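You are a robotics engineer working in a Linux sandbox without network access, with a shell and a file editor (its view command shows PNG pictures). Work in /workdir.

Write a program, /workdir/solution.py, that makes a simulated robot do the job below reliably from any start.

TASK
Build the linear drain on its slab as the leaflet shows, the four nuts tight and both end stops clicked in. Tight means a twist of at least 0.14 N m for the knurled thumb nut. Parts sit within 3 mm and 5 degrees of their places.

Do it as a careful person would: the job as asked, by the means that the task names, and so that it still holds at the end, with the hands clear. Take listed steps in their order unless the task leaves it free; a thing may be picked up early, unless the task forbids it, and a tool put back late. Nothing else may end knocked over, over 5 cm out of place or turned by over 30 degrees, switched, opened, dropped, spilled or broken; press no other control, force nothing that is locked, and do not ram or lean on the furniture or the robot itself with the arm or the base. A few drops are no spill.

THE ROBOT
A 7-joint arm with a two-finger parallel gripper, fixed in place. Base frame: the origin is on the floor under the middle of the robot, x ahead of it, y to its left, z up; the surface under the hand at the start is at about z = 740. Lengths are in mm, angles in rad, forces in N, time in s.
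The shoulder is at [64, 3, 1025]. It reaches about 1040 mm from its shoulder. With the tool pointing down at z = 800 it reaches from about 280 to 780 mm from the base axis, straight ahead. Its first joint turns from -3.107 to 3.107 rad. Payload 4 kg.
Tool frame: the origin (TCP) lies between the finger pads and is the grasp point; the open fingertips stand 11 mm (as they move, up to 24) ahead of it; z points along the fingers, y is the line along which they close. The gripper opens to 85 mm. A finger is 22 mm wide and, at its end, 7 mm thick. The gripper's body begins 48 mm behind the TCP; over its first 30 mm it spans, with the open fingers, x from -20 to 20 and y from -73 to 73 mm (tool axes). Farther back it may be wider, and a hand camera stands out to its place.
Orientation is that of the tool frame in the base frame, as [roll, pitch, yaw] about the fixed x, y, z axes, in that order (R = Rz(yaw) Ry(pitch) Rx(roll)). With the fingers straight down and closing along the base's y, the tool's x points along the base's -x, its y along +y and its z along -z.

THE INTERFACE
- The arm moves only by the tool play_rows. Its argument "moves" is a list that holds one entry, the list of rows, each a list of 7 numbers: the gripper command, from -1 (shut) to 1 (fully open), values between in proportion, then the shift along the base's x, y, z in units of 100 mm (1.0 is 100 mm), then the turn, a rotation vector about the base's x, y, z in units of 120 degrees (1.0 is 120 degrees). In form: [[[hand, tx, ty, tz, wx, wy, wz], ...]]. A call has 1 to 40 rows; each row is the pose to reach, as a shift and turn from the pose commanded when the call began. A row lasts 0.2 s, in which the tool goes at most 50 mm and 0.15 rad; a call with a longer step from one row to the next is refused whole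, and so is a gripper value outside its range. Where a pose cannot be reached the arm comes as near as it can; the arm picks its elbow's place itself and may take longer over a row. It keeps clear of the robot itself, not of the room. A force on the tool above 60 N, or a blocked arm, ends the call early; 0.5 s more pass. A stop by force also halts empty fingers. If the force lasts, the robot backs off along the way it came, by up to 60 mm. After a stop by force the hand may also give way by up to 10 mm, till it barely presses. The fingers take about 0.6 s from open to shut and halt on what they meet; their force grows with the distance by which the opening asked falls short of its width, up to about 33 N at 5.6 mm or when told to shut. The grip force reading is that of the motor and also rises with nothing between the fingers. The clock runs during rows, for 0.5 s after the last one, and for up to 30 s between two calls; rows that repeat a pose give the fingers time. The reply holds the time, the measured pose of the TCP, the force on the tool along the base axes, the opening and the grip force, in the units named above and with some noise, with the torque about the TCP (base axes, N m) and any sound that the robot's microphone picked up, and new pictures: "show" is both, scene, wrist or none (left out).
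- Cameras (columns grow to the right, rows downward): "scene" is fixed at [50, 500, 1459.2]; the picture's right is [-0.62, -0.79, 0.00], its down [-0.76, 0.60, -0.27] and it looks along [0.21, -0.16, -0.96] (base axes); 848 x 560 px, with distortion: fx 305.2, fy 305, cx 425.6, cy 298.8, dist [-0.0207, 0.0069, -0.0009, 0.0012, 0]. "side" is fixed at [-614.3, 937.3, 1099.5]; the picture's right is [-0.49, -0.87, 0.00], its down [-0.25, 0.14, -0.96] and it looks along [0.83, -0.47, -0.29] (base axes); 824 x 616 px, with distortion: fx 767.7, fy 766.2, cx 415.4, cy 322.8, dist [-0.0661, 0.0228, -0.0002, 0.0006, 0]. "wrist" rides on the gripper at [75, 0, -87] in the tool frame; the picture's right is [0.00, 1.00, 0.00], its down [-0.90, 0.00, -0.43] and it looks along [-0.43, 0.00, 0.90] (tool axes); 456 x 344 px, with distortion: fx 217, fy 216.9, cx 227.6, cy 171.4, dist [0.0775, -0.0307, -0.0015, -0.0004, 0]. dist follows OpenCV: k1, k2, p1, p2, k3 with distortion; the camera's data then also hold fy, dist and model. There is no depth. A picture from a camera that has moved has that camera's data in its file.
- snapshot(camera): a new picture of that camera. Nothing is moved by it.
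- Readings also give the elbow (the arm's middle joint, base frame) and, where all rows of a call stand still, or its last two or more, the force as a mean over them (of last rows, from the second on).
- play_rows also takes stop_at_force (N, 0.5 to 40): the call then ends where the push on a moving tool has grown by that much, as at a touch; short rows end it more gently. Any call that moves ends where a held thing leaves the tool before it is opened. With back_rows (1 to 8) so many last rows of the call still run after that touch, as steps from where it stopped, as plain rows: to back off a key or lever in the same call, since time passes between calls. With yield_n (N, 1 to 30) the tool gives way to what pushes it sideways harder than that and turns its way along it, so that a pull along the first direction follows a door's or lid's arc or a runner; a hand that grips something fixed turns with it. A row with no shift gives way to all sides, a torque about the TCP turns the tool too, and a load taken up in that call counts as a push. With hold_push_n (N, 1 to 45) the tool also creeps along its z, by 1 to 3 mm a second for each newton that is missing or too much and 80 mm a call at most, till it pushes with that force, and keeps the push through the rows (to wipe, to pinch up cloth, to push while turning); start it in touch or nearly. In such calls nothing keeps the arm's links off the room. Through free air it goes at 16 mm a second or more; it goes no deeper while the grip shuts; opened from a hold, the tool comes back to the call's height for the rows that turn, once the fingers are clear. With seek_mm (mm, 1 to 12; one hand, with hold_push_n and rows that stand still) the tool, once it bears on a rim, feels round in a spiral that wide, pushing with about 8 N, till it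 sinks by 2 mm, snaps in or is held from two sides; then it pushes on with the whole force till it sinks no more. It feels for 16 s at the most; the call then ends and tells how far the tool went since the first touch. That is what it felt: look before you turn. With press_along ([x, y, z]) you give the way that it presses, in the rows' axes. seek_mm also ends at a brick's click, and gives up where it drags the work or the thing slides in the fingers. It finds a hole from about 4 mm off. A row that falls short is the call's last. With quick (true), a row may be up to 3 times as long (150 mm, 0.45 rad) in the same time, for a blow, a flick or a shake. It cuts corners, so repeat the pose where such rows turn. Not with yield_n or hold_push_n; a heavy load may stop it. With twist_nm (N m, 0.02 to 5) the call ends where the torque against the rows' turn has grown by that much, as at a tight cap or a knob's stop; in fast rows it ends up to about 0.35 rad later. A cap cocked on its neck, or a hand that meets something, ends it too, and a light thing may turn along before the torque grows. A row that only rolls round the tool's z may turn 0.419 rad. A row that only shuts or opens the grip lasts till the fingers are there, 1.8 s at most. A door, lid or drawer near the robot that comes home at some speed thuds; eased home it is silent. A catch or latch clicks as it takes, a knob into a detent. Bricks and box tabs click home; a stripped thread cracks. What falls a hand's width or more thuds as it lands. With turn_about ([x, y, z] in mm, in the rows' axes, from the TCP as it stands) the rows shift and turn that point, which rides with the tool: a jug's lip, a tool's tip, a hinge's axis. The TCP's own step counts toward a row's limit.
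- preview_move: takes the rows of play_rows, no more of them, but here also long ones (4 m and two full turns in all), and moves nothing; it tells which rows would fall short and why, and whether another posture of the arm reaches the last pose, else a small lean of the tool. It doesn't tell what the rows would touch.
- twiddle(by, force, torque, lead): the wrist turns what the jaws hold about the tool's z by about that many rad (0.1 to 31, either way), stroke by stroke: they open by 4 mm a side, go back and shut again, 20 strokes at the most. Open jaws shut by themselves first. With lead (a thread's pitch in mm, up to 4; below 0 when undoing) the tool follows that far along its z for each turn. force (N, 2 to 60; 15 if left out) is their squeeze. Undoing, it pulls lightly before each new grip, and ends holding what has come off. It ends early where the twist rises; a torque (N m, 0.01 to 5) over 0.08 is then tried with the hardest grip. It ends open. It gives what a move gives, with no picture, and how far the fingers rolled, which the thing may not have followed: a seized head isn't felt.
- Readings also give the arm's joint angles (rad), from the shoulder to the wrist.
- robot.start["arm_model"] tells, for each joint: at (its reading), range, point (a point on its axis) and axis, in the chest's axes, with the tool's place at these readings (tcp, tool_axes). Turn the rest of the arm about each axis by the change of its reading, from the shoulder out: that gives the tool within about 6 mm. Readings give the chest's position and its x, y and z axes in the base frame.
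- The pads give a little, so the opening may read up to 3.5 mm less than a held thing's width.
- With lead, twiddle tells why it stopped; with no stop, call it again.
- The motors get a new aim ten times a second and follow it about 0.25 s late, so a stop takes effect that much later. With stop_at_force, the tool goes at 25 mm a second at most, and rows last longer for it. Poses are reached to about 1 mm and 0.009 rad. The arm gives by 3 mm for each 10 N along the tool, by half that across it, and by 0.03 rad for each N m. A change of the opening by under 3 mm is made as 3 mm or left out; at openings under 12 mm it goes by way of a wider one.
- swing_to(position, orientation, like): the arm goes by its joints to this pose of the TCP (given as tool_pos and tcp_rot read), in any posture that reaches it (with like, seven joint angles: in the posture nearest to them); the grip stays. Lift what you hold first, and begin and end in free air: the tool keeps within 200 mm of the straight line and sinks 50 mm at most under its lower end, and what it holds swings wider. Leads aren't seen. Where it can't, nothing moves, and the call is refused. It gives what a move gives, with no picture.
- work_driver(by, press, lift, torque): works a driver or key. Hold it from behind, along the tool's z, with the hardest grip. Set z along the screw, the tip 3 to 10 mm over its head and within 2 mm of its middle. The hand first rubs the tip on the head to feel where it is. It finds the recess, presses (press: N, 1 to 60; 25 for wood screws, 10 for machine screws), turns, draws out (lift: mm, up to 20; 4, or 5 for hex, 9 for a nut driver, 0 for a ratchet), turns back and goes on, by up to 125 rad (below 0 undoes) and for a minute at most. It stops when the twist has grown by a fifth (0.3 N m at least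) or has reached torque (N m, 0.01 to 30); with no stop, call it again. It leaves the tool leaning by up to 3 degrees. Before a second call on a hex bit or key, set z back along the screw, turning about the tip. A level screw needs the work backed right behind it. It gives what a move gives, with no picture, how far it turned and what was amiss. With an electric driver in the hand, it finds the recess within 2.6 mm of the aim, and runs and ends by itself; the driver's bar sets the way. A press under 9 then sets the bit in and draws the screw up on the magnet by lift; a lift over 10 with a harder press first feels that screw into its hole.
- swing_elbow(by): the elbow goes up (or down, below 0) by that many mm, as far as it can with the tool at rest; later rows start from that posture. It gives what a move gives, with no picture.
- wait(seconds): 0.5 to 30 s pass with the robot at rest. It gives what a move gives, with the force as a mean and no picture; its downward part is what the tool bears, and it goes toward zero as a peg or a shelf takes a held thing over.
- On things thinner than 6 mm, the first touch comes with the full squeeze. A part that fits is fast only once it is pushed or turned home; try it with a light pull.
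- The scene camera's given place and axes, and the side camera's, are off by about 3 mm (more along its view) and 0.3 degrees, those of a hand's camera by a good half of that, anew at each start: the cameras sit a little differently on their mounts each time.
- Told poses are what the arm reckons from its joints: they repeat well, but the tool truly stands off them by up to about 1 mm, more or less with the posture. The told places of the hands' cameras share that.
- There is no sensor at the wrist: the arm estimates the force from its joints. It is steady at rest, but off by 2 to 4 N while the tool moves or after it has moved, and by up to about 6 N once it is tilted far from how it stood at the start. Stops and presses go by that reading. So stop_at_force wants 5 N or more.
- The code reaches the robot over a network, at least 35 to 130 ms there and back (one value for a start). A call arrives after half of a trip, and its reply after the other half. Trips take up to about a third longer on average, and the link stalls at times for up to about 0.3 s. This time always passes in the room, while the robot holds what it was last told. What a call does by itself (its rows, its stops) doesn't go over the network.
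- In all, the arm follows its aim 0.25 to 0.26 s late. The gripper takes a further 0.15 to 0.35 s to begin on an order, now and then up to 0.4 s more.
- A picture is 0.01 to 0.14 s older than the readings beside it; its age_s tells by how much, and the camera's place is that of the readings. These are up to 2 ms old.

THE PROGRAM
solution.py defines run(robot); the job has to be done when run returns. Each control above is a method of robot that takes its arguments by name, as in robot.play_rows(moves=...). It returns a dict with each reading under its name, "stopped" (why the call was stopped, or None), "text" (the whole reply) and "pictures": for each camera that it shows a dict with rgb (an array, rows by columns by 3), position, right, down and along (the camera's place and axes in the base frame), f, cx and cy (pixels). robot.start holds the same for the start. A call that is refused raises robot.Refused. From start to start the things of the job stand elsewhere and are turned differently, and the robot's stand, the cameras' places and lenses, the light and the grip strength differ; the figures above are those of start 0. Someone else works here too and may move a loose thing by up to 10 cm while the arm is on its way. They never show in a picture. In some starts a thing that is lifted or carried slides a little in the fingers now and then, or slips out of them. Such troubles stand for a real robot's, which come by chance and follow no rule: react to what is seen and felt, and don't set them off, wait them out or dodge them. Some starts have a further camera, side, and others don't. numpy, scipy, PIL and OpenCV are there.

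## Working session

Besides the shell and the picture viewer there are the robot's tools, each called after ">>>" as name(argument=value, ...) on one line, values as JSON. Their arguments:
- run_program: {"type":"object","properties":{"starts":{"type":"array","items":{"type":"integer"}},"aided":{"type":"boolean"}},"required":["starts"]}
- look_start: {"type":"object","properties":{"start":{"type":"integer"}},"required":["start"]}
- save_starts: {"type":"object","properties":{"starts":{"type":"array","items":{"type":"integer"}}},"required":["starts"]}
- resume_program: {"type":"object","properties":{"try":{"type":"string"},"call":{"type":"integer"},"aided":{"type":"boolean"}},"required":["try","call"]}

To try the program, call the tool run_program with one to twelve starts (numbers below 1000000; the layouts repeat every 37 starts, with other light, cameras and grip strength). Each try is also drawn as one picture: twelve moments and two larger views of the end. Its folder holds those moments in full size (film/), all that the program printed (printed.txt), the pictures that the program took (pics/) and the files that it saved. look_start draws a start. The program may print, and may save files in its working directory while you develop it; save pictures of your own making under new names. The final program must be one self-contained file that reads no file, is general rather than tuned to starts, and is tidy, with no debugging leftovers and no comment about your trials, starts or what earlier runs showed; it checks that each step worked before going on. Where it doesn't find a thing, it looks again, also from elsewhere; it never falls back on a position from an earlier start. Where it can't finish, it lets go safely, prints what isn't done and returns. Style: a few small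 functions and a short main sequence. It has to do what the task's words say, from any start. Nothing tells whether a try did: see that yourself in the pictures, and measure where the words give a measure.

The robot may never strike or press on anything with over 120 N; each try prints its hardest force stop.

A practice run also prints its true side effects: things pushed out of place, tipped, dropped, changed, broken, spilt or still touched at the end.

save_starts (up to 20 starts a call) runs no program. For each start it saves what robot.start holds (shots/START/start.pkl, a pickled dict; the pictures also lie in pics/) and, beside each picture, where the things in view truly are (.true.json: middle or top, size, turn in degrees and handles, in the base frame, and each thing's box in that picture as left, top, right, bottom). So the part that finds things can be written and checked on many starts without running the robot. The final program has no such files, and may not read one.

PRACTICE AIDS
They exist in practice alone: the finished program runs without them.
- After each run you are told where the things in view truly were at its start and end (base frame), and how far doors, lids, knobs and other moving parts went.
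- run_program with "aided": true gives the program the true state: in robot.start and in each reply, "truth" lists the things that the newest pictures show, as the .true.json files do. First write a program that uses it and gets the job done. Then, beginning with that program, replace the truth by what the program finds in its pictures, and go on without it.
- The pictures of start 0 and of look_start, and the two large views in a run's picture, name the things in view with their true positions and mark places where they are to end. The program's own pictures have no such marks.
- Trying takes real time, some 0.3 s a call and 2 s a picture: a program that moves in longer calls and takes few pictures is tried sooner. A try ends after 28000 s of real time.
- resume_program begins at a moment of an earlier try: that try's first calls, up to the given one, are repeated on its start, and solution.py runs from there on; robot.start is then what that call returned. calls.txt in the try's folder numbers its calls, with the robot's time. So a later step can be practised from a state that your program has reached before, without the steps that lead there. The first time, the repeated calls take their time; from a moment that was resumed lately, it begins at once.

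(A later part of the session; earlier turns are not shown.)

View /workdir/dev/m1.png

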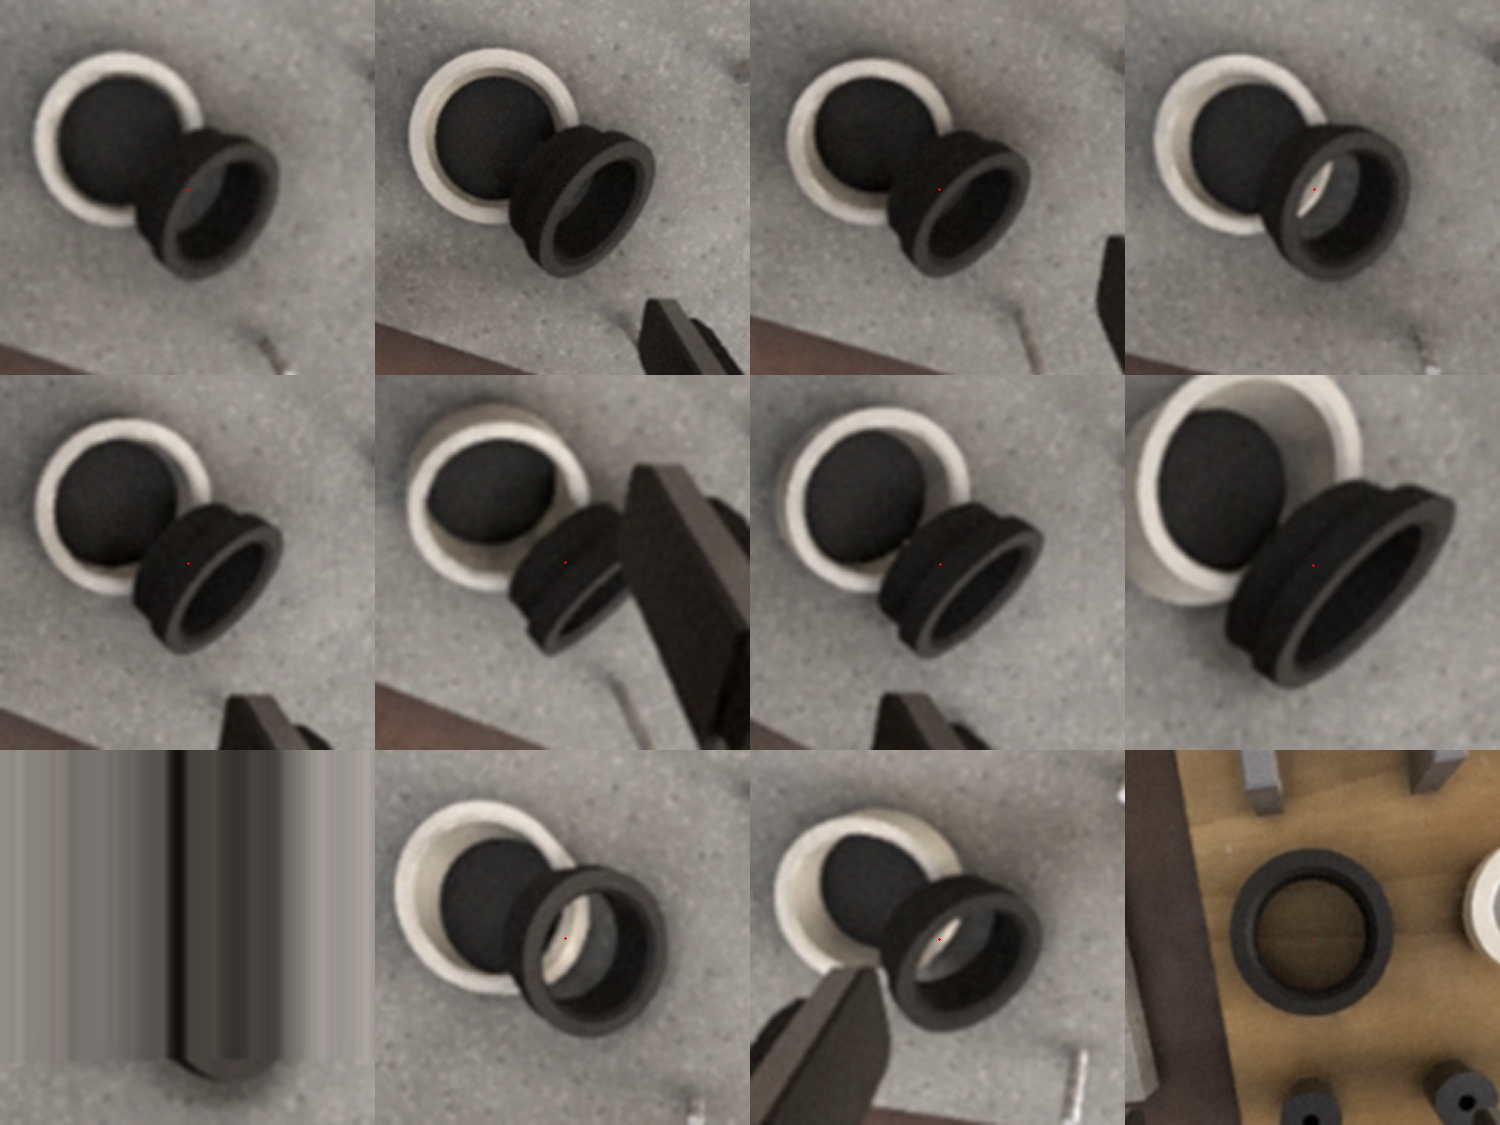

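```bash
cd /workdir/dev; wc -l p[0-9]_*.py; cat p4_find.py
```

```text
  149 p1_geo.py
   75 p2_shapes.py
  164 p3_view.py
  209 p4_find.py
  194 p5_arm.py
  209 p6_bench.py
  170 p7_grasp.py
  142 p8_hand.py
  245 p9_job.py
 1557 total
from p3_view import *


# ---------------------------------------------------------------- finding things

TABLE = 740
COLOURS = {'slab': 'pale', 'sleeve': 'blue', 'sieve': 'green', 'bridge': 'orange', 'strip': 'stone',
           'channel': 'steel', 'carrier': 'steel', 'trap': 'white', 'seal': 'black', 'end stop': 'grey', 'nut': 'glossy'}
ROUND = ('seal', 'sleeve', 'nut', 'trap', 'sieve')
LARGE = ('slab', 'channel', 'carrier')
SURE = 0.74


class Thing:
    def __init__(self, kind, place, score=1.0):
        self.kind, self.shape, self.pose, self.score, self.tries = kind, SHAPES[kind], place, score, 0

    def __repr__(self): return f'<{self.kind} {self.place.round(1)} z{self.pose[:3, 2].round(2)} x{heading(self.pose[:3, 0]):.1f} s{self.score:.2f}>'  # DEV
    @property
    def place(self):
        return self.pose[:3, 3]

    def overlaps(self, other):
        return bool(np.all(np.abs(apply(inverse(self.pose), other.place)) < self.shape.half + 0.7 * other.shape.half.min()))


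def rest_turns(kind):
    """The ways in which a thing of this kind may be lying about."""
    if kind in ROUND:
        tilts = {'sleeve': (0, 30, 65, 90), 'seal': (0, 20, 80, 180), 'nut': (0, 25, 70, 90, 110, 180)}
        return [turn(Z, yaw) @ turn(Y, tilt) for tilt in tilts.get(kind, (0, 22, 48, 72, 95, 135, 180))
                for yaw in np.linspace(0, 360, 1 + int(17.5 * np.sin(np.radians(tilt)) ** 0.5), endpoint=False)]
    faces = {'bridge': [turn(X, tilt) for tilt in (0, 28, -28, 90, -90, 180)] + [turn(Y, 90), turn(Y, -90)],
             'end stop': (np.eye(3), turn(Y, 90), turn(X, 90)), 'strip': (np.eye(3), turn(X, 90))}
    return [turn(Z, yaw) @ face for face in faces.get(kind, [np.eye(3)]) for yaw in range(0, 180, 10 if kind in LARGE else 15)]


def resting(shape, axes, spots, ground):
    """Poses of a shape that is turned by axes and let down on the ground at each spot."""
    poses = np.tile(pose(axes=axes), (len(spots), 1, 1))
    poses[:, :2, 3] = spots
    body = np.r_[shape.points[::3], shape.corners[::1 + len(shape.corners) // 40]] @ axes.T * (0.8, 0.8, 1)
    poses[:, 2, 3] = (ground(poses[:, None, :3, 3] + body) - body[:, 2]).max(1)
    return poses


def levelled(kind, place):
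    """The pose set level if it is nearly so, or else None."""
    axes = place[:3, :3]
    for normal in [axes[:, 2], unit(Z - axes[:, 2] * axes[2, 2])] if kind in ROUND else axes.T:
        if abs(normal[2]) > np.cos(np.radians(13)):
            return nudged(place, np.r_[0, 0, 0, swing(normal * np.sign(normal[2]), Z)])
    return None


def grid(step, count):
    line = step * np.arange(-count, count + 1)
    return np.stack(np.meshgrid(line, line), -1).reshape(-1, 2)


def silhouette(view, thing):
    mask = np.zeros(view.free.shape, np.uint8)
    for quad in view.project(apply(thing.pose, thing.shape.quads)).clip(-3000, 3000):
        cv2.fillConvexPoly(mask, quad.round().astype(np.int32), 1)
    return mask


class Search:
    """Looks for things of one kind on some bases, leaving out what known things explain in the views."""

    def __init__(self, views, kind, ground, bases=(), known=()):
        self.views, self.kind, self.shape, self.ground, self.known = views, kind, SHAPES[kind], ground, list(bases)
        tints = [COLOURS[kind], 'brass' if kind == 'nut' else COLOURS[kind]]
        self.maps = [np.dstack([*map(view.tint, tints), view.free]).astype(np.float32) for view in views]
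        for thing in known:
            self.explain(thing)

    def explain(self, thing):
        self.known.append(thing)
        for view, layers in zip(self.views, self.maps):
            layers[silhouette(view, thing) > 0] *= (0, 0, 0.3)

    def colour_map(self, middle, reach, ceiling):
        """Seen from above, how the colour of this kind stands out around a place."""
        size = np.sort(self.shape.half)[1]
        step = max(3.5, size / 5)
        count = int((reach + 3 * size) / step)
        spots = (middle[:2] + grid(step, count)).reshape(2 * count + 1, -1, 2)
        points = np.dstack([spots, self.ground(spots) + min(self.shape.half[2], 12) + 4])
        total = sum(sample(layers, view.project(points)) for view, layers in zip(self.views, self.maps))
        allowed = (self.ground(spots, self.ground.inset) > -5) & (self.ground(spots) < ceiling)
        share = total @ (0.4, 0.6, 0) / (total[..., 2] + 0.3)
        strength = (ndimage.gaussian_filter(share * allowed, 0.65 * size / step)
                    - 0.8 * ndimage.gaussian_filter(share * (0.4 + 0.6 * allowed), 1.5 * size / step))
        inside = allowed & (np.linalg.norm(spots - middle[:2], axis=2) < reach)
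        return points[inside], strength[inside]

    def rate(self, poses):
        """How well colours and edges agree with each of some poses that lie close together."""
        sums, middle = np.zeros((5, len(poses))), poses[len(poses) // 2]
        for view, layers in self.near:
            eye = apply(inverse(middle), view.eye)
            first = self.shape.depth(eye, self.shape.probes)
            inside = np.isfinite(first)
            probes = eye + (self.shape.probes - eye) * np.where(inside, first, 1)[:, None]
            seen = sample(layers, view.project(apply(poses, probes)))
            own = np.where(probes[:, 2] < -4.1, seen[..., 1], seen[..., 0])
            sums[0] += own @ inside
            sums[1] += seen[..., 2] @ inside + 0.6 * seen[..., 0] @ ~inside
            index, _ = self.shape.edges(eye)
            index = index[::1 + len(index) // 70]
            pixels = view.project(apply(poses, self.shape.points[index]))
            u, v = (view.project(apply(poses, self.shape.points[index] + self.shape.stretches[index])) - pixels).T
            length, grain = np.hypot(u, v) + 1e-6, sample(view.grain, pixels).T
            sums[2] += ((grain[0] * (v * v - u * u) - grain[1] * 2 * u * v) / length).sum(0) / length.sum(0)
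            sums[3] += (sample(view.free, pixels).T * length).sum(0) / length.sum(0)
        return sums[0] / (sums[1] + 15) + sums[2] / (sums[3] + 0.2)

    def sharpen(self, place, step):
        """The best rated pose on ever finer grids of shifts and turns about the vertical."""
        for step in step / 2.5 ** np.arange(1, 4 if self.kind in LARGE else 2):
            turns = [turn(Z, k * np.degrees(step / self.shape.radius)) @ place[:3, :3] for k in (-1, 0, 1)]
            poses = np.concatenate([resting(self.shape, axes, place[:2, 3] + grid(step, 2), self.ground) for axes in turns])
            place = poses[self.rate(poses).argmax()]
        return place

    def focus(self, spot):
        """Picks the views that show a spot best."""
        around = spot + np.c_[grid(self.shape.radius / 2, 2), np.zeros(25)]
        worth = [view.sees(around).mean() ** 2 / np.linalg.norm(view.eye - spot) for view in self.views]
        self.near = [(self.views[k], self.maps[k]) for k in np.argsort(worth)[::-1][:4] if worth[k] > 0]
        return bool(self.near)

    def trial(self, place, slack, reaches=(4, 2), axes=np.eye(3)):
        """Fits a rough pose to the edges and scores it."""
        for reach in reaches:
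            place, borne, _ = fit([view for view, _ in self.near], self.shape, place, slack, reach, self.known, axes)
        return Thing(self.kind, place, (borne * max(self.rate(place[None])[0], 0)) ** 0.5)

    def settle(self, place):
        """The thing near a rough pose. It is taken to rest level unless it fits clearly better leaning."""
        lean = 3 if self.kind in LARGE else 9
        free = self.trial(place, (3, 3, 2.5, lean, lean, 8))
        sunk = resting(self.shape, free.pose[:3, :3], free.pose[None, :2, 3], self.ground)[0, 2, 3] - free.place[2]
        for level in (levelled(self.kind, place), levelled(self.kind, free.pose)):
            if level is not None:
                rest = resting(self.shape, level[:3, :3], level[None, :2, 3], self.ground)[0]
                down = abs(rest[2, 3] - level[2, 3]) < 6 and self.kind != 'channel'
                flat = self.trial(rest if down else level, (3, 3, 0.15 if down else 2, 0, 0, 8))
                if flat.score > free.score - (0.09 + 0.03 * np.clip(sunk - 1, 0, 5) if down else 0.04):
                    return flat
        return free

    def likeliest(self, turns, spot):
        """The best fitting thing that lies near a spot, turned about in one of some ways."""
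        step, rough = self.shape.radius / 8, []
        for axes in turns:
            poses = resting(self.shape, axes, spot[:2] + grid(step, 7 if self.kind in LARGE else 4), self.ground)
            rates = self.rate(poses)
            rough.append((rates.max(), poses[rates.argmax()]))
        rough.sort(key=lambda entry: -entry[0])
        things = [self.settle(self.sharpen(place, step)) for _, place in rough[:5]]
        return max(filter(self.credible, things), key=lambda thing: thing.score, default=Thing(self.kind, pose(), 0))

    def around(self, spot):
        """The best fitting thing near a spot. If it fits only fairly, it may be leaning on something."""
        if not self.focus(np.r_[spot[:2], self.ground(spot[None])[0] + 10]):
            return Thing(self.kind, pose(), 0)
        thing = self.likeliest(rest_turns(self.kind), spot)
        if self.kind in LARGE + ROUND or not 0.5 < thing.score < 0.88:
            return thing
        leans = [turn(turn(Z, yaw) @ X, tilt) @ turn(Z, spin) @ thing.pose[:3, :3]
                 for yaw, tilt, spin in product(range(0, 360, 45), (16, 32), (-12, 0, 12))]
        leaning = self.likeliest(leans, thing.place)
        return leaning if leaning.score > max(thing.score + 0.08, 0.75) else thing

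    def credible(self, thing):
        """A thing has to be on the bench and mostly in the pictures, and a lying nut has to show its brass stem."""
        shown = np.any([view.sees(apply(thing.pose, self.shape.points)) for view, _ in self.near], 0).mean()
        stem = apply(thing.pose, np.c_[grid(4, 1), np.full(9, -9)])
        seen = sum(sample(layers, view.project(stem)).sum(0) for view, layers in self.near)
        brass = thing.kind != 'nut' or thing.pose[2, 2] > 0.8 or seen[1] > 0.15 * seen[2] + 0.5
        return brass and shown > 0.7 and self.ground(thing.place, self.ground.inset) > -10

    def find(self, count, middle, reach, least=SURE, refuted=(), ceiling=np.inf):
        """Up to count things within reach of a place, sought where their colour stands out most."""
        def trust(thing):
            return thing.score - 0.08 * sum(other.kind == thing.kind and other.overlaps(thing) for other in refuted)

        found, doubtful, tried = [], [], []
        while len(found) < count and len(tried) < 8 + count:
            spots, strength = self.colour_map(middle, reach, ceiling)
            for spot in tried:
                apart = np.linalg.norm(spots - spot, axis=1) / self.shape.radius
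                strength *= np.select([apart < 0.7, apart < 2.2], [0, 0.7], 1)
            if strength.max(initial=0) < 0.04:
                break
            thing = self.around(spots[strength.argmax()])
            note('found', self.kind, spots[strength.argmax()], round(strength.max(), 2), thing)  # DEV
            if trust(thing) > max(least, SURE) + 0.06:
                found.append(thing)
                self.explain(thing)
            else:
                tried.append(spots[strength.argmax()])
                doubtful.append(thing)
        for thing in sorted(doubtful, key=trust, reverse=True):
            if len(found) < count and thing.score > least and not any(thing.overlaps(other) for other in found):
                found.append(thing)
        return found
```

```bash
cd /workdir/dev; cat p6_bench.py
```

```text
from p5_arm import *


# ---------------------------------------------------------------- knowing the bench

KIT = {'channel': 1, 'carrier': 1, 'sleeve': 4, 'sieve': 1, 'bridge': 2, 'strip': 3, 'trap': 1, 'seal': 1,
       'end stop': 2, 'nut': 4}
LEAST_SCORE = {kind: 0.55 if kind == 'nut' else 0.64 for kind in KIT}


def calibrate(arm, slab):
    """Turns the hand over the slab to learn the camera's errors and the slab's true place."""
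    bearing, views = heading(slab.place - SHOULDER), []
    yaw = bearing - 90 + wrapped(heading(slab.pose[:3, 0]) - bearing + 90, 180)
    slab.pose = pose(np.r_[slab.place[:2], TABLE + 20], turn(Z, yaw))
    for spin, tilt, height in ((0, 22, 150), (-70, -15, 120), (-130, 0, 110), (0, 0, 90), (70, -15, 120), (130, 0, 110)):
        axes = pointing_down(bearing + spin, tilt)
        if arm.follow(way_between(arm.aim, pose(slab.place - height * axes[:, 2], axes))):
            views.append(arm.look())
    for reach in (8, 4, 2):
        slab.pose = fit(views, slab.shape, slab.pose, (9, 9, 0.7, 0.1, 0.1, 3), reach, calibrate=True)[0]
    spots = apply(slab.pose, np.c_[grid(12, 7) * (1.9, 1), np.zeros(225)])
    arm.camera.grey = np.median(np.concatenate([sample(view.rgb, view.project(spots[view.sees(spots)])) for view in views]), 0)
    note('slab', slab, difference(arm.camera.error, np.eye(4)) * [1, 1, 1, 1e3, 1e3, 1e3], arm.camera.grey)  # DEV
    return views


def find_slab(arm):
    """Looks round from high up. Returns the slab and the views of it."""
    for bearing, radius in ((60, 560), (85, 560), (30, 560), (0, 520), (120, 520), (-45, 520), (-90, 520)):
        target = np.r_[SHOULDER[:2], TABLE] + turn(Z, bearing) @ X * radius
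        goal, raised = vantage(target, 450, bearing, 14), shifted(arm.aim, Z * 80)
        if arm.swing_to(goal) or arm.follow(way_between(arm.aim, raised) + way_between(raised, goal)):
            views = [arm.look()]
            for slab in Search(views, 'slab', Ground(target)).find(1, target, 450, 0.85):
                return slab, views + calibrate(arm, slab)
    raise Mishap('the slab is nowhere to be seen')


def from_above(views, tint, points):
    """How well the pictures match a colour at some points."""
    total = sum(sample(np.dstack([view.tint(tint), view.free]), view.project(points)) for view in views)
    return total[..., 0] / (total[..., 1] + 0.1)


def find_boards(views, slab):
    """The two boards beside the slab, each laid where it covers the most wood and leaves the least around it."""
    shape, boards = SHAPES['board'], []
    points = apply(slab.pose, np.c_[grid(4, 170), np.full(341 ** 2, -8)]).reshape(341, 341, 3)
    wood, within = from_above(views, 'wood', points), np.linalg.norm(points - slab.place, axis=2) < 480
    yaws = np.arange(0, 180, 1.5)
    outside = [(np.abs(grid(4, 60) @ turn(Z, yaw)[:2, :2]) - shape.half[:2]).max(1).reshape(121, 121) for yaw in yaws]
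    covers = np.array([cv2.filter2D(wood, -1, 2.0 * (edge < 0) - (edge < 24)) * within for edge in outside])
    while len(boards) < 2 and covers.max() > 0.18 * np.sum(outside[0] < 0):
        yaw, *cell = np.unravel_index(covers.argmax(), covers.shape)
        rough = pose(points[tuple(cell)] - 6 * Z, slab.pose[:3, :3] @ turn(Z, yaws[yaw]))
        boards.append(Thing('board', fit(views, shape, rough, (3, 3, 0, 0, 0, 1.5), 3, [slab])[0]))
        note('board', Thing('board', rough), boards[-1], covers.max() / np.sum(outside[0] < 0))  # DEV
        covers *= np.linalg.norm(points - boards[-1].place, axis=2) > 300
    return boards


def front_edge(views, slab):
    """Where along the slab's y the bench ends toward the robot: there the colour changes most."""
    lines, jumps, counts = np.arange(-400, -120, 3), 0, 0
    points = apply(slab.pose, [[(x, y, -20) for x in range(-450, 451, 10)] for y in lines])
    for view in views:
        colour, seen = np.log(sample(view.rgb, view.project(points)).clip(0) + 20), view.sees(points)
        both = seen[2:] & seen[:-2]
        jumps += (np.linalg.norm(colour[2:] - colour[:-2], axis=2).clip(0, 0.4) * both).sum(1)
        counts += both.sum(1)
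    return lines[1 + (jumps / (counts + 20)).argmax()]


def chart(views, slab, boards):
    """The bare bench, and the same with slopes rising wherever something other than its top shows behind or beside."""
    bare = Ground(slab.place - 20 * Z).under([slab, *boards])
    spots = bare.middle + grid(5, 150).reshape(301, 301, 2)[:300, :300] + 2
    points = np.dstack([spots, np.full((300, 300), TABLE)])
    top = np.where(bare(spots) > TABLE + 5, 1, from_above(views, 'brown', points))
    patches = ndimage.label(ndimage.gaussian_filter(top, 4) > 0.4)[0]
    clear = ndimage.distance_transform_edt(ndimage.distance_transform_edt(patches != patches[150, 150]) < 12) > 11
    behind = apply(inverse(slab.pose), points)[..., 1] - front_edge(views, slab)
    inset = np.minimum(behind, 5 * (ndimage.distance_transform_edt(clear) - ndimage.distance_transform_edt(~clear)))
    slopes = (-1.75 * inset).clip(0, 280) * (behind > 120)
    bare.inset, slopes = (cv2.resize(image.astype(np.float32), (1500, 1500)) for image in (inset, slopes))
    fittings = [Thing('pegs' if apply(inverse(slab.pose), board.place)[0] > 0 else 'rails', board.pose) for board in boards]
    return bare, Ground(slab.place, bare.heights + slopes, bare.inset).under(fittings)


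class Bench:
    """Where the slab, the boards, the loose parts and the built parts are."""

    def __init__(self, arm):
        self.arm, self.loose, self.built, self.refuted, self.load = arm, [], [], [], None
        self.mishaps, self.luck = 0, np.random.default_rng(1)
        self.slab, views = find_slab(arm)
        self.room = Ground(self.slab.place - 20 * Z).under([self.slab])
        views, self.boards = views[:1], []
        for back, distance in ((-30, 400), (30, 340)):
            if len(self.boards) < 2:
                views += [self.view_of(apply(self.slab.pose, (300 * side, back, 0)), distance) for side in SIDES]
                self.boards = find_boards(views, self.slab)
        self.bare, self.room = chart(views, self.slab, self.boards)
        self.seek(views, ('channel', 'carrier'), TABLE + 15)
        for board in self.boards:
            if not any(np.linalg.norm(thing.place - board.place) < 170 for thing in self.loose):
                close = self.sweep(board)
                self.bare, self.room = chart(views + close, self.slab, self.boards)
                self.seek(close, KIT, TABLE + 15)

    def whim(self):
        """A chance cost that grows with the mishaps in a row, so that a new try goes another way."""
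        return self.luck.uniform(0, 0.6 * self.mishaps)

    def ground(self, *without):
        return self.room.under(thing for thing in self.loose + self.built if thing not in without)

    def view_of(self, target, distance, *more):
        """A picture of a spot from about straight above, or from as near to that as the arm gets."""
        bearing, ground, goals = heading(target - SHOULDER), self.ground().under(more), []
        for spin, tilt in product((0, -40, 40, -80, 80), (13, 0, -12, 25, 37)):
            goal = vantage(target, distance, bearing + spin, tilt)
            crowding = max(0, 15 - ground.clearance(goal, *hand_points(OPEN, OPEN, 0)))
            goals.append((min(strain(goal), 99) + abs(tilt - 13) / 30 + abs(spin) / 200 + crowding / 20, shifted(goal, Z * crowding)))
        self.arm.opening = OPEN
        self.arm.travel(min(goals, key=lambda entry: entry[0])[1], ground)
        return self.arm.look()

    def sweep(self, base):
        """Pictures from all over a board or the slab."""
        centre = apply(inverse(self.slab.pose), base.place) + np.r_[self.luck.uniform(-12, 12, 2), 0]
        return [self.view_of(apply(self.slab.pose, centre + (x, y, 0)), 250)
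                for x, y in ((-80, 90), (-80, -10), (-80, -120), (80, -120), (80, -10), (80, 90))]

    def search(self, views, kind, without=None):
        bases = [self.slab, *self.boards, *(thing for thing in self.built if thing.kind in LARGE)]
        known = [thing for thing in self.loose + self.built if thing is not without and thing not in bases]
        return Search(views, kind, self.bare.under(bases[1 + len(self.boards):]), bases, known)

    def missing(self, kind):
        return KIT[kind] - sum(thing.kind == kind for thing in self.loose + self.built)

    def seek(self, views, kinds, ceiling=np.inf):
        """Adds to the loose parts those of some kinds that are missing and show anywhere in the views."""
        for kind in filter(self.missing, kinds):
            search = self.search(views, kind)
            self.loose += search.find(self.missing(kind), self.slab.place, 650, LEAST_SCORE[kind], self.refuted, ceiling)

    def seek_near(self, views, kind, place):
        """Adds the missing parts of a kind that show beyond doubt near a place."""
        self.loose += self.search(views, kind).find(self.missing(kind), place, 240, SURE, self.refuted)

    def hidden(self, thing, view):
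        """Whether other things hide much of a part in a view."""
        edges, _ = thing.shape.edges(apply(inverse(thing.pose), view.eye))
        points = apply(thing.pose, thing.shape.points[edges])
        others = [other for other in (self.slab, *self.boards, *self.loose, *self.built) if other is not thing]
        return in_sight(view, points, others).sum() < 0.7 * view.sees(points).sum()

    def refit(self, thing, views, anew=False):
        """Fits a loose part to new views, if need be anew in every posture; forgets it if it is not there."""
        search = self.search(views, thing.kind, thing)
        again = search.settle(thing.pose) if search.focus(thing.place) else Thing(thing.kind, thing.pose, 0)
        if anew and 0.4 < again.score < 0.85 and thing.kind not in LARGE:
            other = search.around(thing.place)
            note('anew', again, other)  # DEV
            again = other if other.score > again.score + 0.08 and other.overlaps(again) else again
        note('refit', again, difference(again.pose, thing.pose) * [1, 1, 1, 57, 57, 57])  # DEV
        thing.pose, thing.score = again.pose, again.score
        if thing.score < LEAST_SCORE[thing.kind] - 0.05:
            self.loose.remove(thing)
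            self.refuted.append(thing)
        return thing in self.loose

    def look_at(self, part):
        """Looks closely at a loose part and its neighbours, and seeks anew those that are not where they were."""
        view = self.view_of(part.place, max(170, 1.9 * part.shape.radius))
        near = [thing for thing in self.loose if np.linalg.norm(thing.place - part.place) < 90 + thing.shape.radius]
        near = [thing for thing in near if thing is part
                or view.sees(apply(thing.pose, thing.shape.corners)).mean() > 0.95 and not self.hidden(thing, view)]
        for kind in [thing.kind for thing in near if not self.refit(thing, [view], thing is part)]:
            self.seek_near([view], kind, part.place)
        return view

    def look_round(self, kind, place):
        """Seeks a lost part around a place."""
        views = [self.view_of(np.r_[place[:2], TABLE + 12] + 50 * side * self.slab.pose[:3, 0], 260) for side in SIDES]
        self.seek_near(views, kind, place)

    def relocate(self):
        """Follows the slab, with all that is built on it, if it has been shoved."""
        views, seen = [self.view_of(self.slab.place, 290)], self.slab.pose
        for reach in (8, 3):
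            seen, borne, _ = fit(views, self.slab.shape, seen, (6, 6, 0.1, 0, 0, 2), reach, self.built)
        note('relocated', difference(seen, self.slab.pose) * [1, 1, 1, 57, 57, 57], borne)  # DEV
        if borne > 0.4 and np.linalg.norm(difference(seen, self.slab.pose) * np.repeat([1, 100], 3)) > 1.8:
            change = seen @ inverse(self.slab.pose)
            for thing in (self.slab, *self.built):
                thing.pose = change @ thing.pose

    def find(self, kind):
        """The loose parts of a kind; if none is known, they are sought all over the bench."""
        views = []
        for bases, ceiling in ((self.boards, TABLE + 15), ([self.slab], np.inf)):
            if not any(thing.kind == kind for thing in self.loose):
                views += [view for base in bases for view in self.sweep(base)]
                self.seek(views, [kind], ceiling)
        return [thing for thing in self.loose if thing.kind == kind]
```

```bash
cd /workdir/dev; cat p7_grasp.py p8_hand.py
```

```text
from p6_bench import *


# ---------------------------------------------------------------- choosing grasps

# held is the part's pose in tool axes and goal its pose where it is let go.
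Grasp = namedtuple('Grasp', 'cost width held opening goal release')

# For building, a part is held from above: its width there, the tool's yaws and tilts on it,
# and where the fingertips are from its middle, across the grip and upward. The seal is held by its wall.
ANY_YAW, LENGTHWISE, CROSSWISE = range(0, 360, 15), (0, 180), (90, 270)
TOP_GRIPS = {
    'seal': (9, ANY_YAW, [0, 12, -12, -20], (23, 4)),
    'sleeve': (17, ANY_YAW, [0], (0, 2)),
    'channel': (58, LENGTHWISE, [0, 8, 16, 24, 32], (0, 9)),
    'nut': (22, ANY_YAW, [0], (0, 5.5)),
    'end stop': (10, CROSSWISE, [0], (0, 3)),
    'trap': (43.2, ANY_YAW, [0], (0, 5.5)),
    'sieve': (12, ANY_YAW, [0], (0, 5.5)),
    'bridge': (16, CROSSWISE, [0], (0, 0.5)),
    'carrier': (46, LENGTHWISE, [0, 8, 16], (0, -2.5)),
    'strip': (39, LENGTHWISE, [0, 10], (0, 0.5)),
}

# For turning a part over, it is pinched along one of its axes: the width there, the axis and the height of the pinch.
PINCHES = {
    'channel': [(58, Y, 15)],
    'end stop': [(10, X, 0), (51, Y, 0), (32, Z, 0)],
    'bridge': [(16, X, 4), (51, Y, 0), (10, Z, 4.75)],
    'carrier': [(46, Y, 0), (9, Z, 0)],
    'strip': [(79, X, 0), (39, Y, 0), (12, Z, 0)],
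}
WIDEST_AT = {'seal': 7, 'sleeve': 0, 'nut': 5, 'trap': 8.5, 'sieve': 1.8}
REVERSIBLE = ('sleeve', 'end stop', 'strip')


def tool_at(tips, axes, width):
    return pose(tips - axes[:, 2] * fingertip(width), axes)


def room_for(tool, width, ground):
    """The cost of gripping something at this tool pose, and how far the fingers may be open there."""
    effort = strain(tool)
    for cramped, (play, margin) in enumerate(((7, 4), (5, 2.5), (3.5, 1.5), (2.5, 0.5))):
        opening = min(OPEN, round(width + 2 * play))
        if effort < np.inf and ground.clearance(tool, *hand_points(round(width), opening, margin)) > 0.8:
            return effort + cramped / 2, opening
    return np.inf, OPEN


def tilt_of(kind, place):
    tilt = angle(place[:3, 2], Z)
    return min(tilt, 180 - tilt) if kind in REVERSIBLE else tilt


def top_grips(kind):
    """Each way to hold a part from above, as a cost, the width and the part's pose in tool axes."""
    width, yaws, tilts, tips = TOP_GRIPS[kind]
    return [(abs(tilt) / 30 + rise, width, inverse(tool_at(turn(Z, yaw) @ (0, *tips) + rise * Z, pointing_down(yaw, tilt), width)))
            for yaw, tilt, rise in product(yaws, tilts, (0, 1.5))]


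def building_grasp(bench, thing, seat):
    """The best grasp from above with which the part can go straight to its seat, or None."""
    if angle(thing.pose[:3, 2], Z) > 32:
        return None
    ground, grasps = bench.ground(thing), []
    goals = [seat @ pose(axes=turn(Z, yaw)) for yaw in (ANY_YAW if thing.kind in ROUND else LENGTHWISE)]
    for cost, width, held in top_grips(thing.kind):
        effort, opening = room_for(thing.pose @ inverse(held), width, ground)
        if effort < np.inf:
            ends = [(*room_for(shifted(goal @ inverse(held), 3 * Z), width, ground), goal) for goal in goals]
            more, release, goal = min(ends, key=lambda end: end[0])
            grasps.append(Grasp(cost + effort + more + bench.whim(), width, held, opening, goal, release))
    return min((grasp for grasp in grasps if grasp.cost < np.inf), key=lambda grasp: grasp.cost, default=None)


def pinches(kind, place):
    """Width, middle and direction of each way in which the fingers can close on a part about level."""
    axes, half = place[:3, :3], SHAPES[kind].half
    ways = [(width, apply(place, Z * height), side * axes @ axis)
            for width, axis, height in PINCHES.get(kind, [(2 * half[2], Z, 0)]) for side in SIDES]
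    if kind in ROUND:
        level, waist = unit(np.cross(axes[:, 2], Z + 1e-3 * X)), apply(place, Z * WIDEST_AT[kind])
        ways += [(2 * half[0], waist, turn(axes[:, 2], spin) @ level) for spin in range(0, 360, 20)]
    return [way for way in ways if abs(way[2][2]) < 0.45]


def side_grips(kind, place, depths=(9, 6, 4, 2.5, 1, -0.5, -2)):
    """Each way to pinch a part as it lies, as a cost, the width and the part's pose in tool axes."""
    for (width, middle, across), tilt in product(pinches(kind, place), (-36, -30, -25, -15, 0, 15, 30, 45, 55, 62)):
        down = unit(across * across[2] - Z)
        axes = np.array([np.cross(across, down), across, down]).T @ turn(Y, tilt)
        for depth in depths:
            if depth + 8 * np.sin(np.radians(abs(tilt))) > 1.9:
                held = inverse(tool_at(middle + depth * axes[:, 2], axes, width)) @ place
                yield abs(tilt) / 60 + (9 - depth) ** 2 / 32 + 3 * abs(across[2]) + 2 * (width > 70), width, held


def resting_tilts(kind, held):
    """The tool's tilts at which a held part would rest on level ground, each with a cost for what is left to do."""
    x, _, z = held[:3, 0] if abs(held[1, 2]) > 0.7 else held[:3, 2]
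    if kind in ROUND and abs(held[1, 2]) > 0.7:
        return [(tilt, 7.5 + tilt / 60) for tilt in (0, 20)]
    tilts = []
    for step in (0, 90, -90, 180) + (72, -72) * (kind in ('seal', 'trap', 'sieve')):
        tilt = wrapped(np.degrees(np.arctan2(x, -z)) + step)
        turned = pose(axes=pointing_down(0, tilt)) @ held
        tall = kind not in ROUND and kind != 'channel' and (SHAPES[kind].corners @ turned[2, :3]).max() > 18
        if -37 < tilt < 66:
            tilts.append((tilt, tilt_of(kind, turned) / 12 + 20 * tall + abs(tilt) / 60))
    return tilts


def onward_grips(kind, place):
    """The grips that get a part further from the way it rests."""
    if tilt_of(kind, place) < 25:
        flip = pose(axes=turn(X, 180 * (place[2, 2] < 0)))
        return [(width, held @ flip) for cost, width, held in top_grips(kind) if cost < 1.5][::1 + 2 * (kind in ROUND)]
    return [(width, held) for _, width, held in side_grips(kind, place, (4, -0.5))
            if any(cost < tilt_of(kind, place) / 12 - 4 for _, cost in resting_tilts(kind, held))]


def free_spots(bench, thing, ground):
    """Level places with room around them, spread apart, each with a cost for how unhandy it is."""
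    spots = apply(bench.slab.pose, np.c_[grid(11, 45), np.zeros(91 * 91)])
    spots[:, 2] = bench.bare(spots)
    disc = grid(0.1, 10)[np.linalg.norm(grid(0.1, 10), axis=1) <= 1]
    size = np.linalg.norm(thing.shape.half[:2]) if thing.kind not in ROUND else thing.shape.radius
    inner, outer = (ground(spots[:, None, :2] + disc * (size + more)) - spots[:, 2:] for more in (7, 26))
    inset, radius = ground(spots, ground.inset), np.linalg.norm((spots - SHOULDER)[:, :2], axis=1)
    cost = np.linalg.norm(spots - thing.place, axis=1) / 800 + (90 - inset).clip(0) / 60 + (radius - 560).clip(0) / 150
    cost[(np.abs(inner).max(1) > 1) | (outer.max(1) > 1) | (inset < size + 28)] = np.inf
    chosen = []
    while len(chosen) < 24 and cost.min() < np.inf:
        chosen.append((cost.min() + bench.whim(), spots[cost.argmin()]))
        cost[np.linalg.norm(spots - chosen[-1][1], axis=1) < 40] = np.inf
    return chosen


def landing(kind, held, width, tilt, spots, ground):
    """Cost, opening and pose for the best way to set a held part down, so that it can be taken again."""
    ends, best = [], (np.inf, OPEN, None)
    for (cost, spot), yaw in product(spots, range(0, 360, 30)):
        axes = pointing_down(yaw, tilt) @ held[:3, :3]
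        goal = pose(spot - Z * (SHAPES[kind].corners @ axes[2]).min(), axes)
        effort, release = room_for(goal @ inverse(held), width, ground)
        ends.append((cost + effort, release, goal))
    grips = onward_grips(kind, pose(axes=pointing_down(0, tilt)) @ held)
    for cost, release, goal in sorted(ends, key=lambda end: end[0])[:80]:
        if cost < best[0] - 0.3:
            cost += min([6] + [room_for(goal @ inverse(grip), span, ground)[0] for span, grip in grips])
            best = min(best, (cost, release, goal), key=lambda end: end[0])
    return best


def turning_grasp(bench, thing):
    """The best grasp for moving a part to a free place and setting it down as near upright as one turn gets it."""
    ground, options, grasps = bench.ground(thing), {}, []
    for cost, width, held in side_grips(thing.kind, thing.pose):
        effort, opening = room_for(thing.pose @ inverse(held), width, ground)
        for tilt, more in resting_tilts(thing.kind, held) if effort < np.inf else ():
            option, alike = (cost + effort + more + bench.whim(), width, held, opening, tilt), (round(tilt), round(more), width)
            options[alike] = min(options.get(alike, option), option, key=lambda entry: entry[0])
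    spots = free_spots(bench, thing, ground)
    for cost, width, held, opening, tilt in sorted(options.values(), key=lambda option: option[0]):
        if not grasps or cost < min(grasp.cost for grasp in grasps) - 1:
            more, release, goal = landing(thing.kind, held, width, tilt, spots, ground)
            grasps.append(Grasp(cost + more, width, held, opening, goal, release))
    return min((grasp for grasp in grasps if grasp.cost < np.inf), key=lambda grasp: grasp.cost, default=None)
from p7_grasp import *


# ---------------------------------------------------------------- taking, carrying and letting go

class Load:
    """A part and the hand's hold on it."""

    def __init__(self, bench, thing, grasp):
        self.bench, self.arm, self.thing, self.grasp, self.held = bench, bench.arm, thing, grasp, grasp.held

    def tool_for(self, place):
        return place @ inverse(self.held)

    def over(self, tool):
        """A pose above the tool's from which the fingers can slide down past the part."""
        up = unit(Z - tool[:3, 1] * tool[2, 1])
        height = max(15, 6 - self.bench.ground().clearance(tool, *hand_points(0, OPEN, 0)))
        return within_reach(shifted(tool, up / up[2] * height))

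    def in_hand(self):
        least = 0.4 * self.grasp.width if self.thing.kind == 'seal' else self.grasp.width - 5
        return self.arm.opening == 0 and least < self.arm.width < self.grasp.width + 3.5

    def check(self):
        if not self.in_hand():
            raise Mishap(f'the {self.thing.kind} is not in the fingers')

    def take(self, view):
        """Looks once more from just above the part, grips it and lifts it."""
        arm, bench, thing = self.arm, self.bench, self.thing
        arm.travel(self.over(self.tool_for(thing.pose)), bench.ground())
        close = arm.look()
        if not (bench.hidden(thing, close) or bench.refit(thing, [close]) and bench.refit(thing, [close, view])):
            raise Mishap(f'the {thing.kind} has moved')
        tool = self.tool_for(thing.pose)
        above, arm.opening, bench.load = self.over(tool), self.grasp.opening, self
        if not (arm.follow(arm.line(arm.aim, above) + [above] * 4) and arm.move(tool, 4, stop_at_force=8)):
            raise Mishap(f'the fingers did not get round the {thing.kind}')
        arm.grip(0)
        self.held = shifted(self.held, apply(inverse(arm.pose), tool[:3, 3]) * (1, 0, 1))
        self.check()
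        arm.move(above, 8)
        if self.in_hand() and arm.pose[2, 3] < above[2, 3] - 7:
            arm.move(tool, 4)
            raise Mishap(f'the {thing.kind} is stuck')
        bench.loose.remove(thing)
        self.check()

    def regard(self, view):
        """Finds out how the part sits in the fingers, where it may have slid. Too little of the carrier shows."""
        search, tool, slack = Search([view], self.thing.kind, self.bench.bare), view.tool, (1, 0.15, 1, 0.2, 1.5, 0.2)
        if self.thing.kind != 'carrier' and search.focus(tool[:3, 3]):
            slides = np.array(list(product(range(-6, 7, 2), [0], range(-4, 13, 2), [0], np.radians(range(-16, 17, 4)), [0])))
            poses = np.array([tool @ nudged(self.held, slide) for slide in slides])
            likeliest = poses[(search.rate(poses) - np.abs(slides) @ (0.015, 0, 0.006, 0, 0.25, 0)).argmax()]
            kept, slid = (search.trial(place, slack, (3, 2), tool[:3, :3]) for place in (tool @ self.held, likeliest))
            note('held', self.thing.kind, *[x for t in (kept, slid) for x in (difference(inverse(tool) @ t.pose, self.held)[[0, 1, 2, 4]] * [1, 1, 1, 57], t.score)])  # DEV
            self.held = inverse(tool) @ (slid if slid.score > kept.score + 0.14 else kept).pose

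    def carry(self, place):
        """Brings the part to a pose and returns the view from there."""
        arrived = self.arm.travel(self.tool_for(place), self.bench.ground(), apply(self.held, self.thing.shape.points))
        self.check()
        if not arrived:
            raise Mishap(f'the arm did not get there with the {self.thing.kind}')
        view = self.arm.look()
        self.regard(view)
        return view

    def let_go(self, opening):
        self.arm.grip(opening)
        self.bench.load = None
        self.arm.move(shifted(self.arm.aim, Z * 30), 8)

    def set_down(self, place, opening):
        self.carry(shifted(place, Z * 10))
        self.arm.move(self.tool_for(place), 2, stop_at_force=6)
        self.let_go(opening)
        self.bench.loose.append(Thing(self.thing.kind, place))

    def put_aside(self):
        """Frees the hand after a mishap."""
        arm, kind, ground = self.arm, self.thing.kind, self.bench.ground()
        if self.in_hand() and self.thing not in self.bench.loose:
            arm.move(shifted(arm.aim, Z * 25), 8)
            tilt, _ = min(resting_tilts(kind, self.held), key=lambda entry: abs(entry[0]), default=(0, 0))
            spots = free_spots(self.bench, Thing(kind, arm.pose @ self.held), ground)
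            cost, opening, place = landing(kind, self.held, self.grasp.width, tilt, spots, ground)
            if cost == np.inf:
                opening, place = self.grasp.opening, self.thing.pose
            with suppress(Mishap):
                return self.set_down(place, opening)
            if self.in_hand():
                arm.move(shifted(arm.aim, -Z * min(100, arm.aim[2, 3] - TABLE)), 2.5, stop_at_force=6)
        self.let_go(max(self.grasp.opening, arm.width + 4))


def turn_over(bench, thing, view):
    """Moves a part to a free place and sets it down there nearer to upright. Tells whether it could be gripped."""
    grasp = thing in bench.loose and turning_grasp(bench, thing)
    if grasp:
        note('turning', thing, grasp.cost, grasp.width, grasp.opening, 'tool', (thing.pose @ inverse(grasp.held))[:3, 1:3].T.ravel(), Thing(thing.kind, grasp.goal), (grasp.goal @ inverse(grasp.held))[:3, 2])  # DEV
        load = Load(bench, thing, grasp)
        load.take(view)
        load.set_down(grasp.goal, grasp.release)
    if not grasp: note('NO GRASP', thing)  # DEV
    return bool(grasp)


def make_room(bench, thing):
    """Moves a neighbour away from a part that the fingers can't get at."""
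    def gap(other):
        return np.linalg.norm(other.place - thing.place) - other.shape.radius - thing.shape.radius + 20 * other.tries

    for other in sorted((other for other in bench.loose if other is not thing and gap(other) < 50), key=gap)[:1]:
        other.tries += 1
        turn_over(bench, other, bench.look_at(other))


def fetch(bench, kind, seat):
    """Takes a part of the kind from above, turning it upright first if need be."""
    def trouble(thing):
        return tilt_of(kind, thing.pose) / 30 - thing.place[2] / 20 + 2 * thing.tries + 2 * bench.whim()

    for _ in range(8):
        thing = min(bench.find(kind), key=trouble, default=None)
        if thing is None:
            raise Mishap(f'no {kind} is to be seen')
        view = bench.look_at(thing)
        thing.tries += 1
        if kind in REVERSIBLE and thing.pose[2, 2] < 0:
            thing.pose = thing.pose @ pose(axes=turn(X, 180))
        grasp = thing in bench.loose and building_grasp(bench, thing, seat)
        if grasp:
            note('building', thing, grasp.cost, grasp.opening, grasp.release, heading((thing.pose @ inverse(grasp.held))[:3, 0]), heading((grasp.goal @ inverse(grasp.held))[:3, 0]))  # DEV
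            load = Load(bench, thing, grasp)
            load.take(view)
            return load
        if not turn_over(bench, thing, view) and thing.tries > 1 and thing in bench.loose:
            make_room(bench, thing)
    raise Mishap(f'there is no way to grip the {kind}')
```

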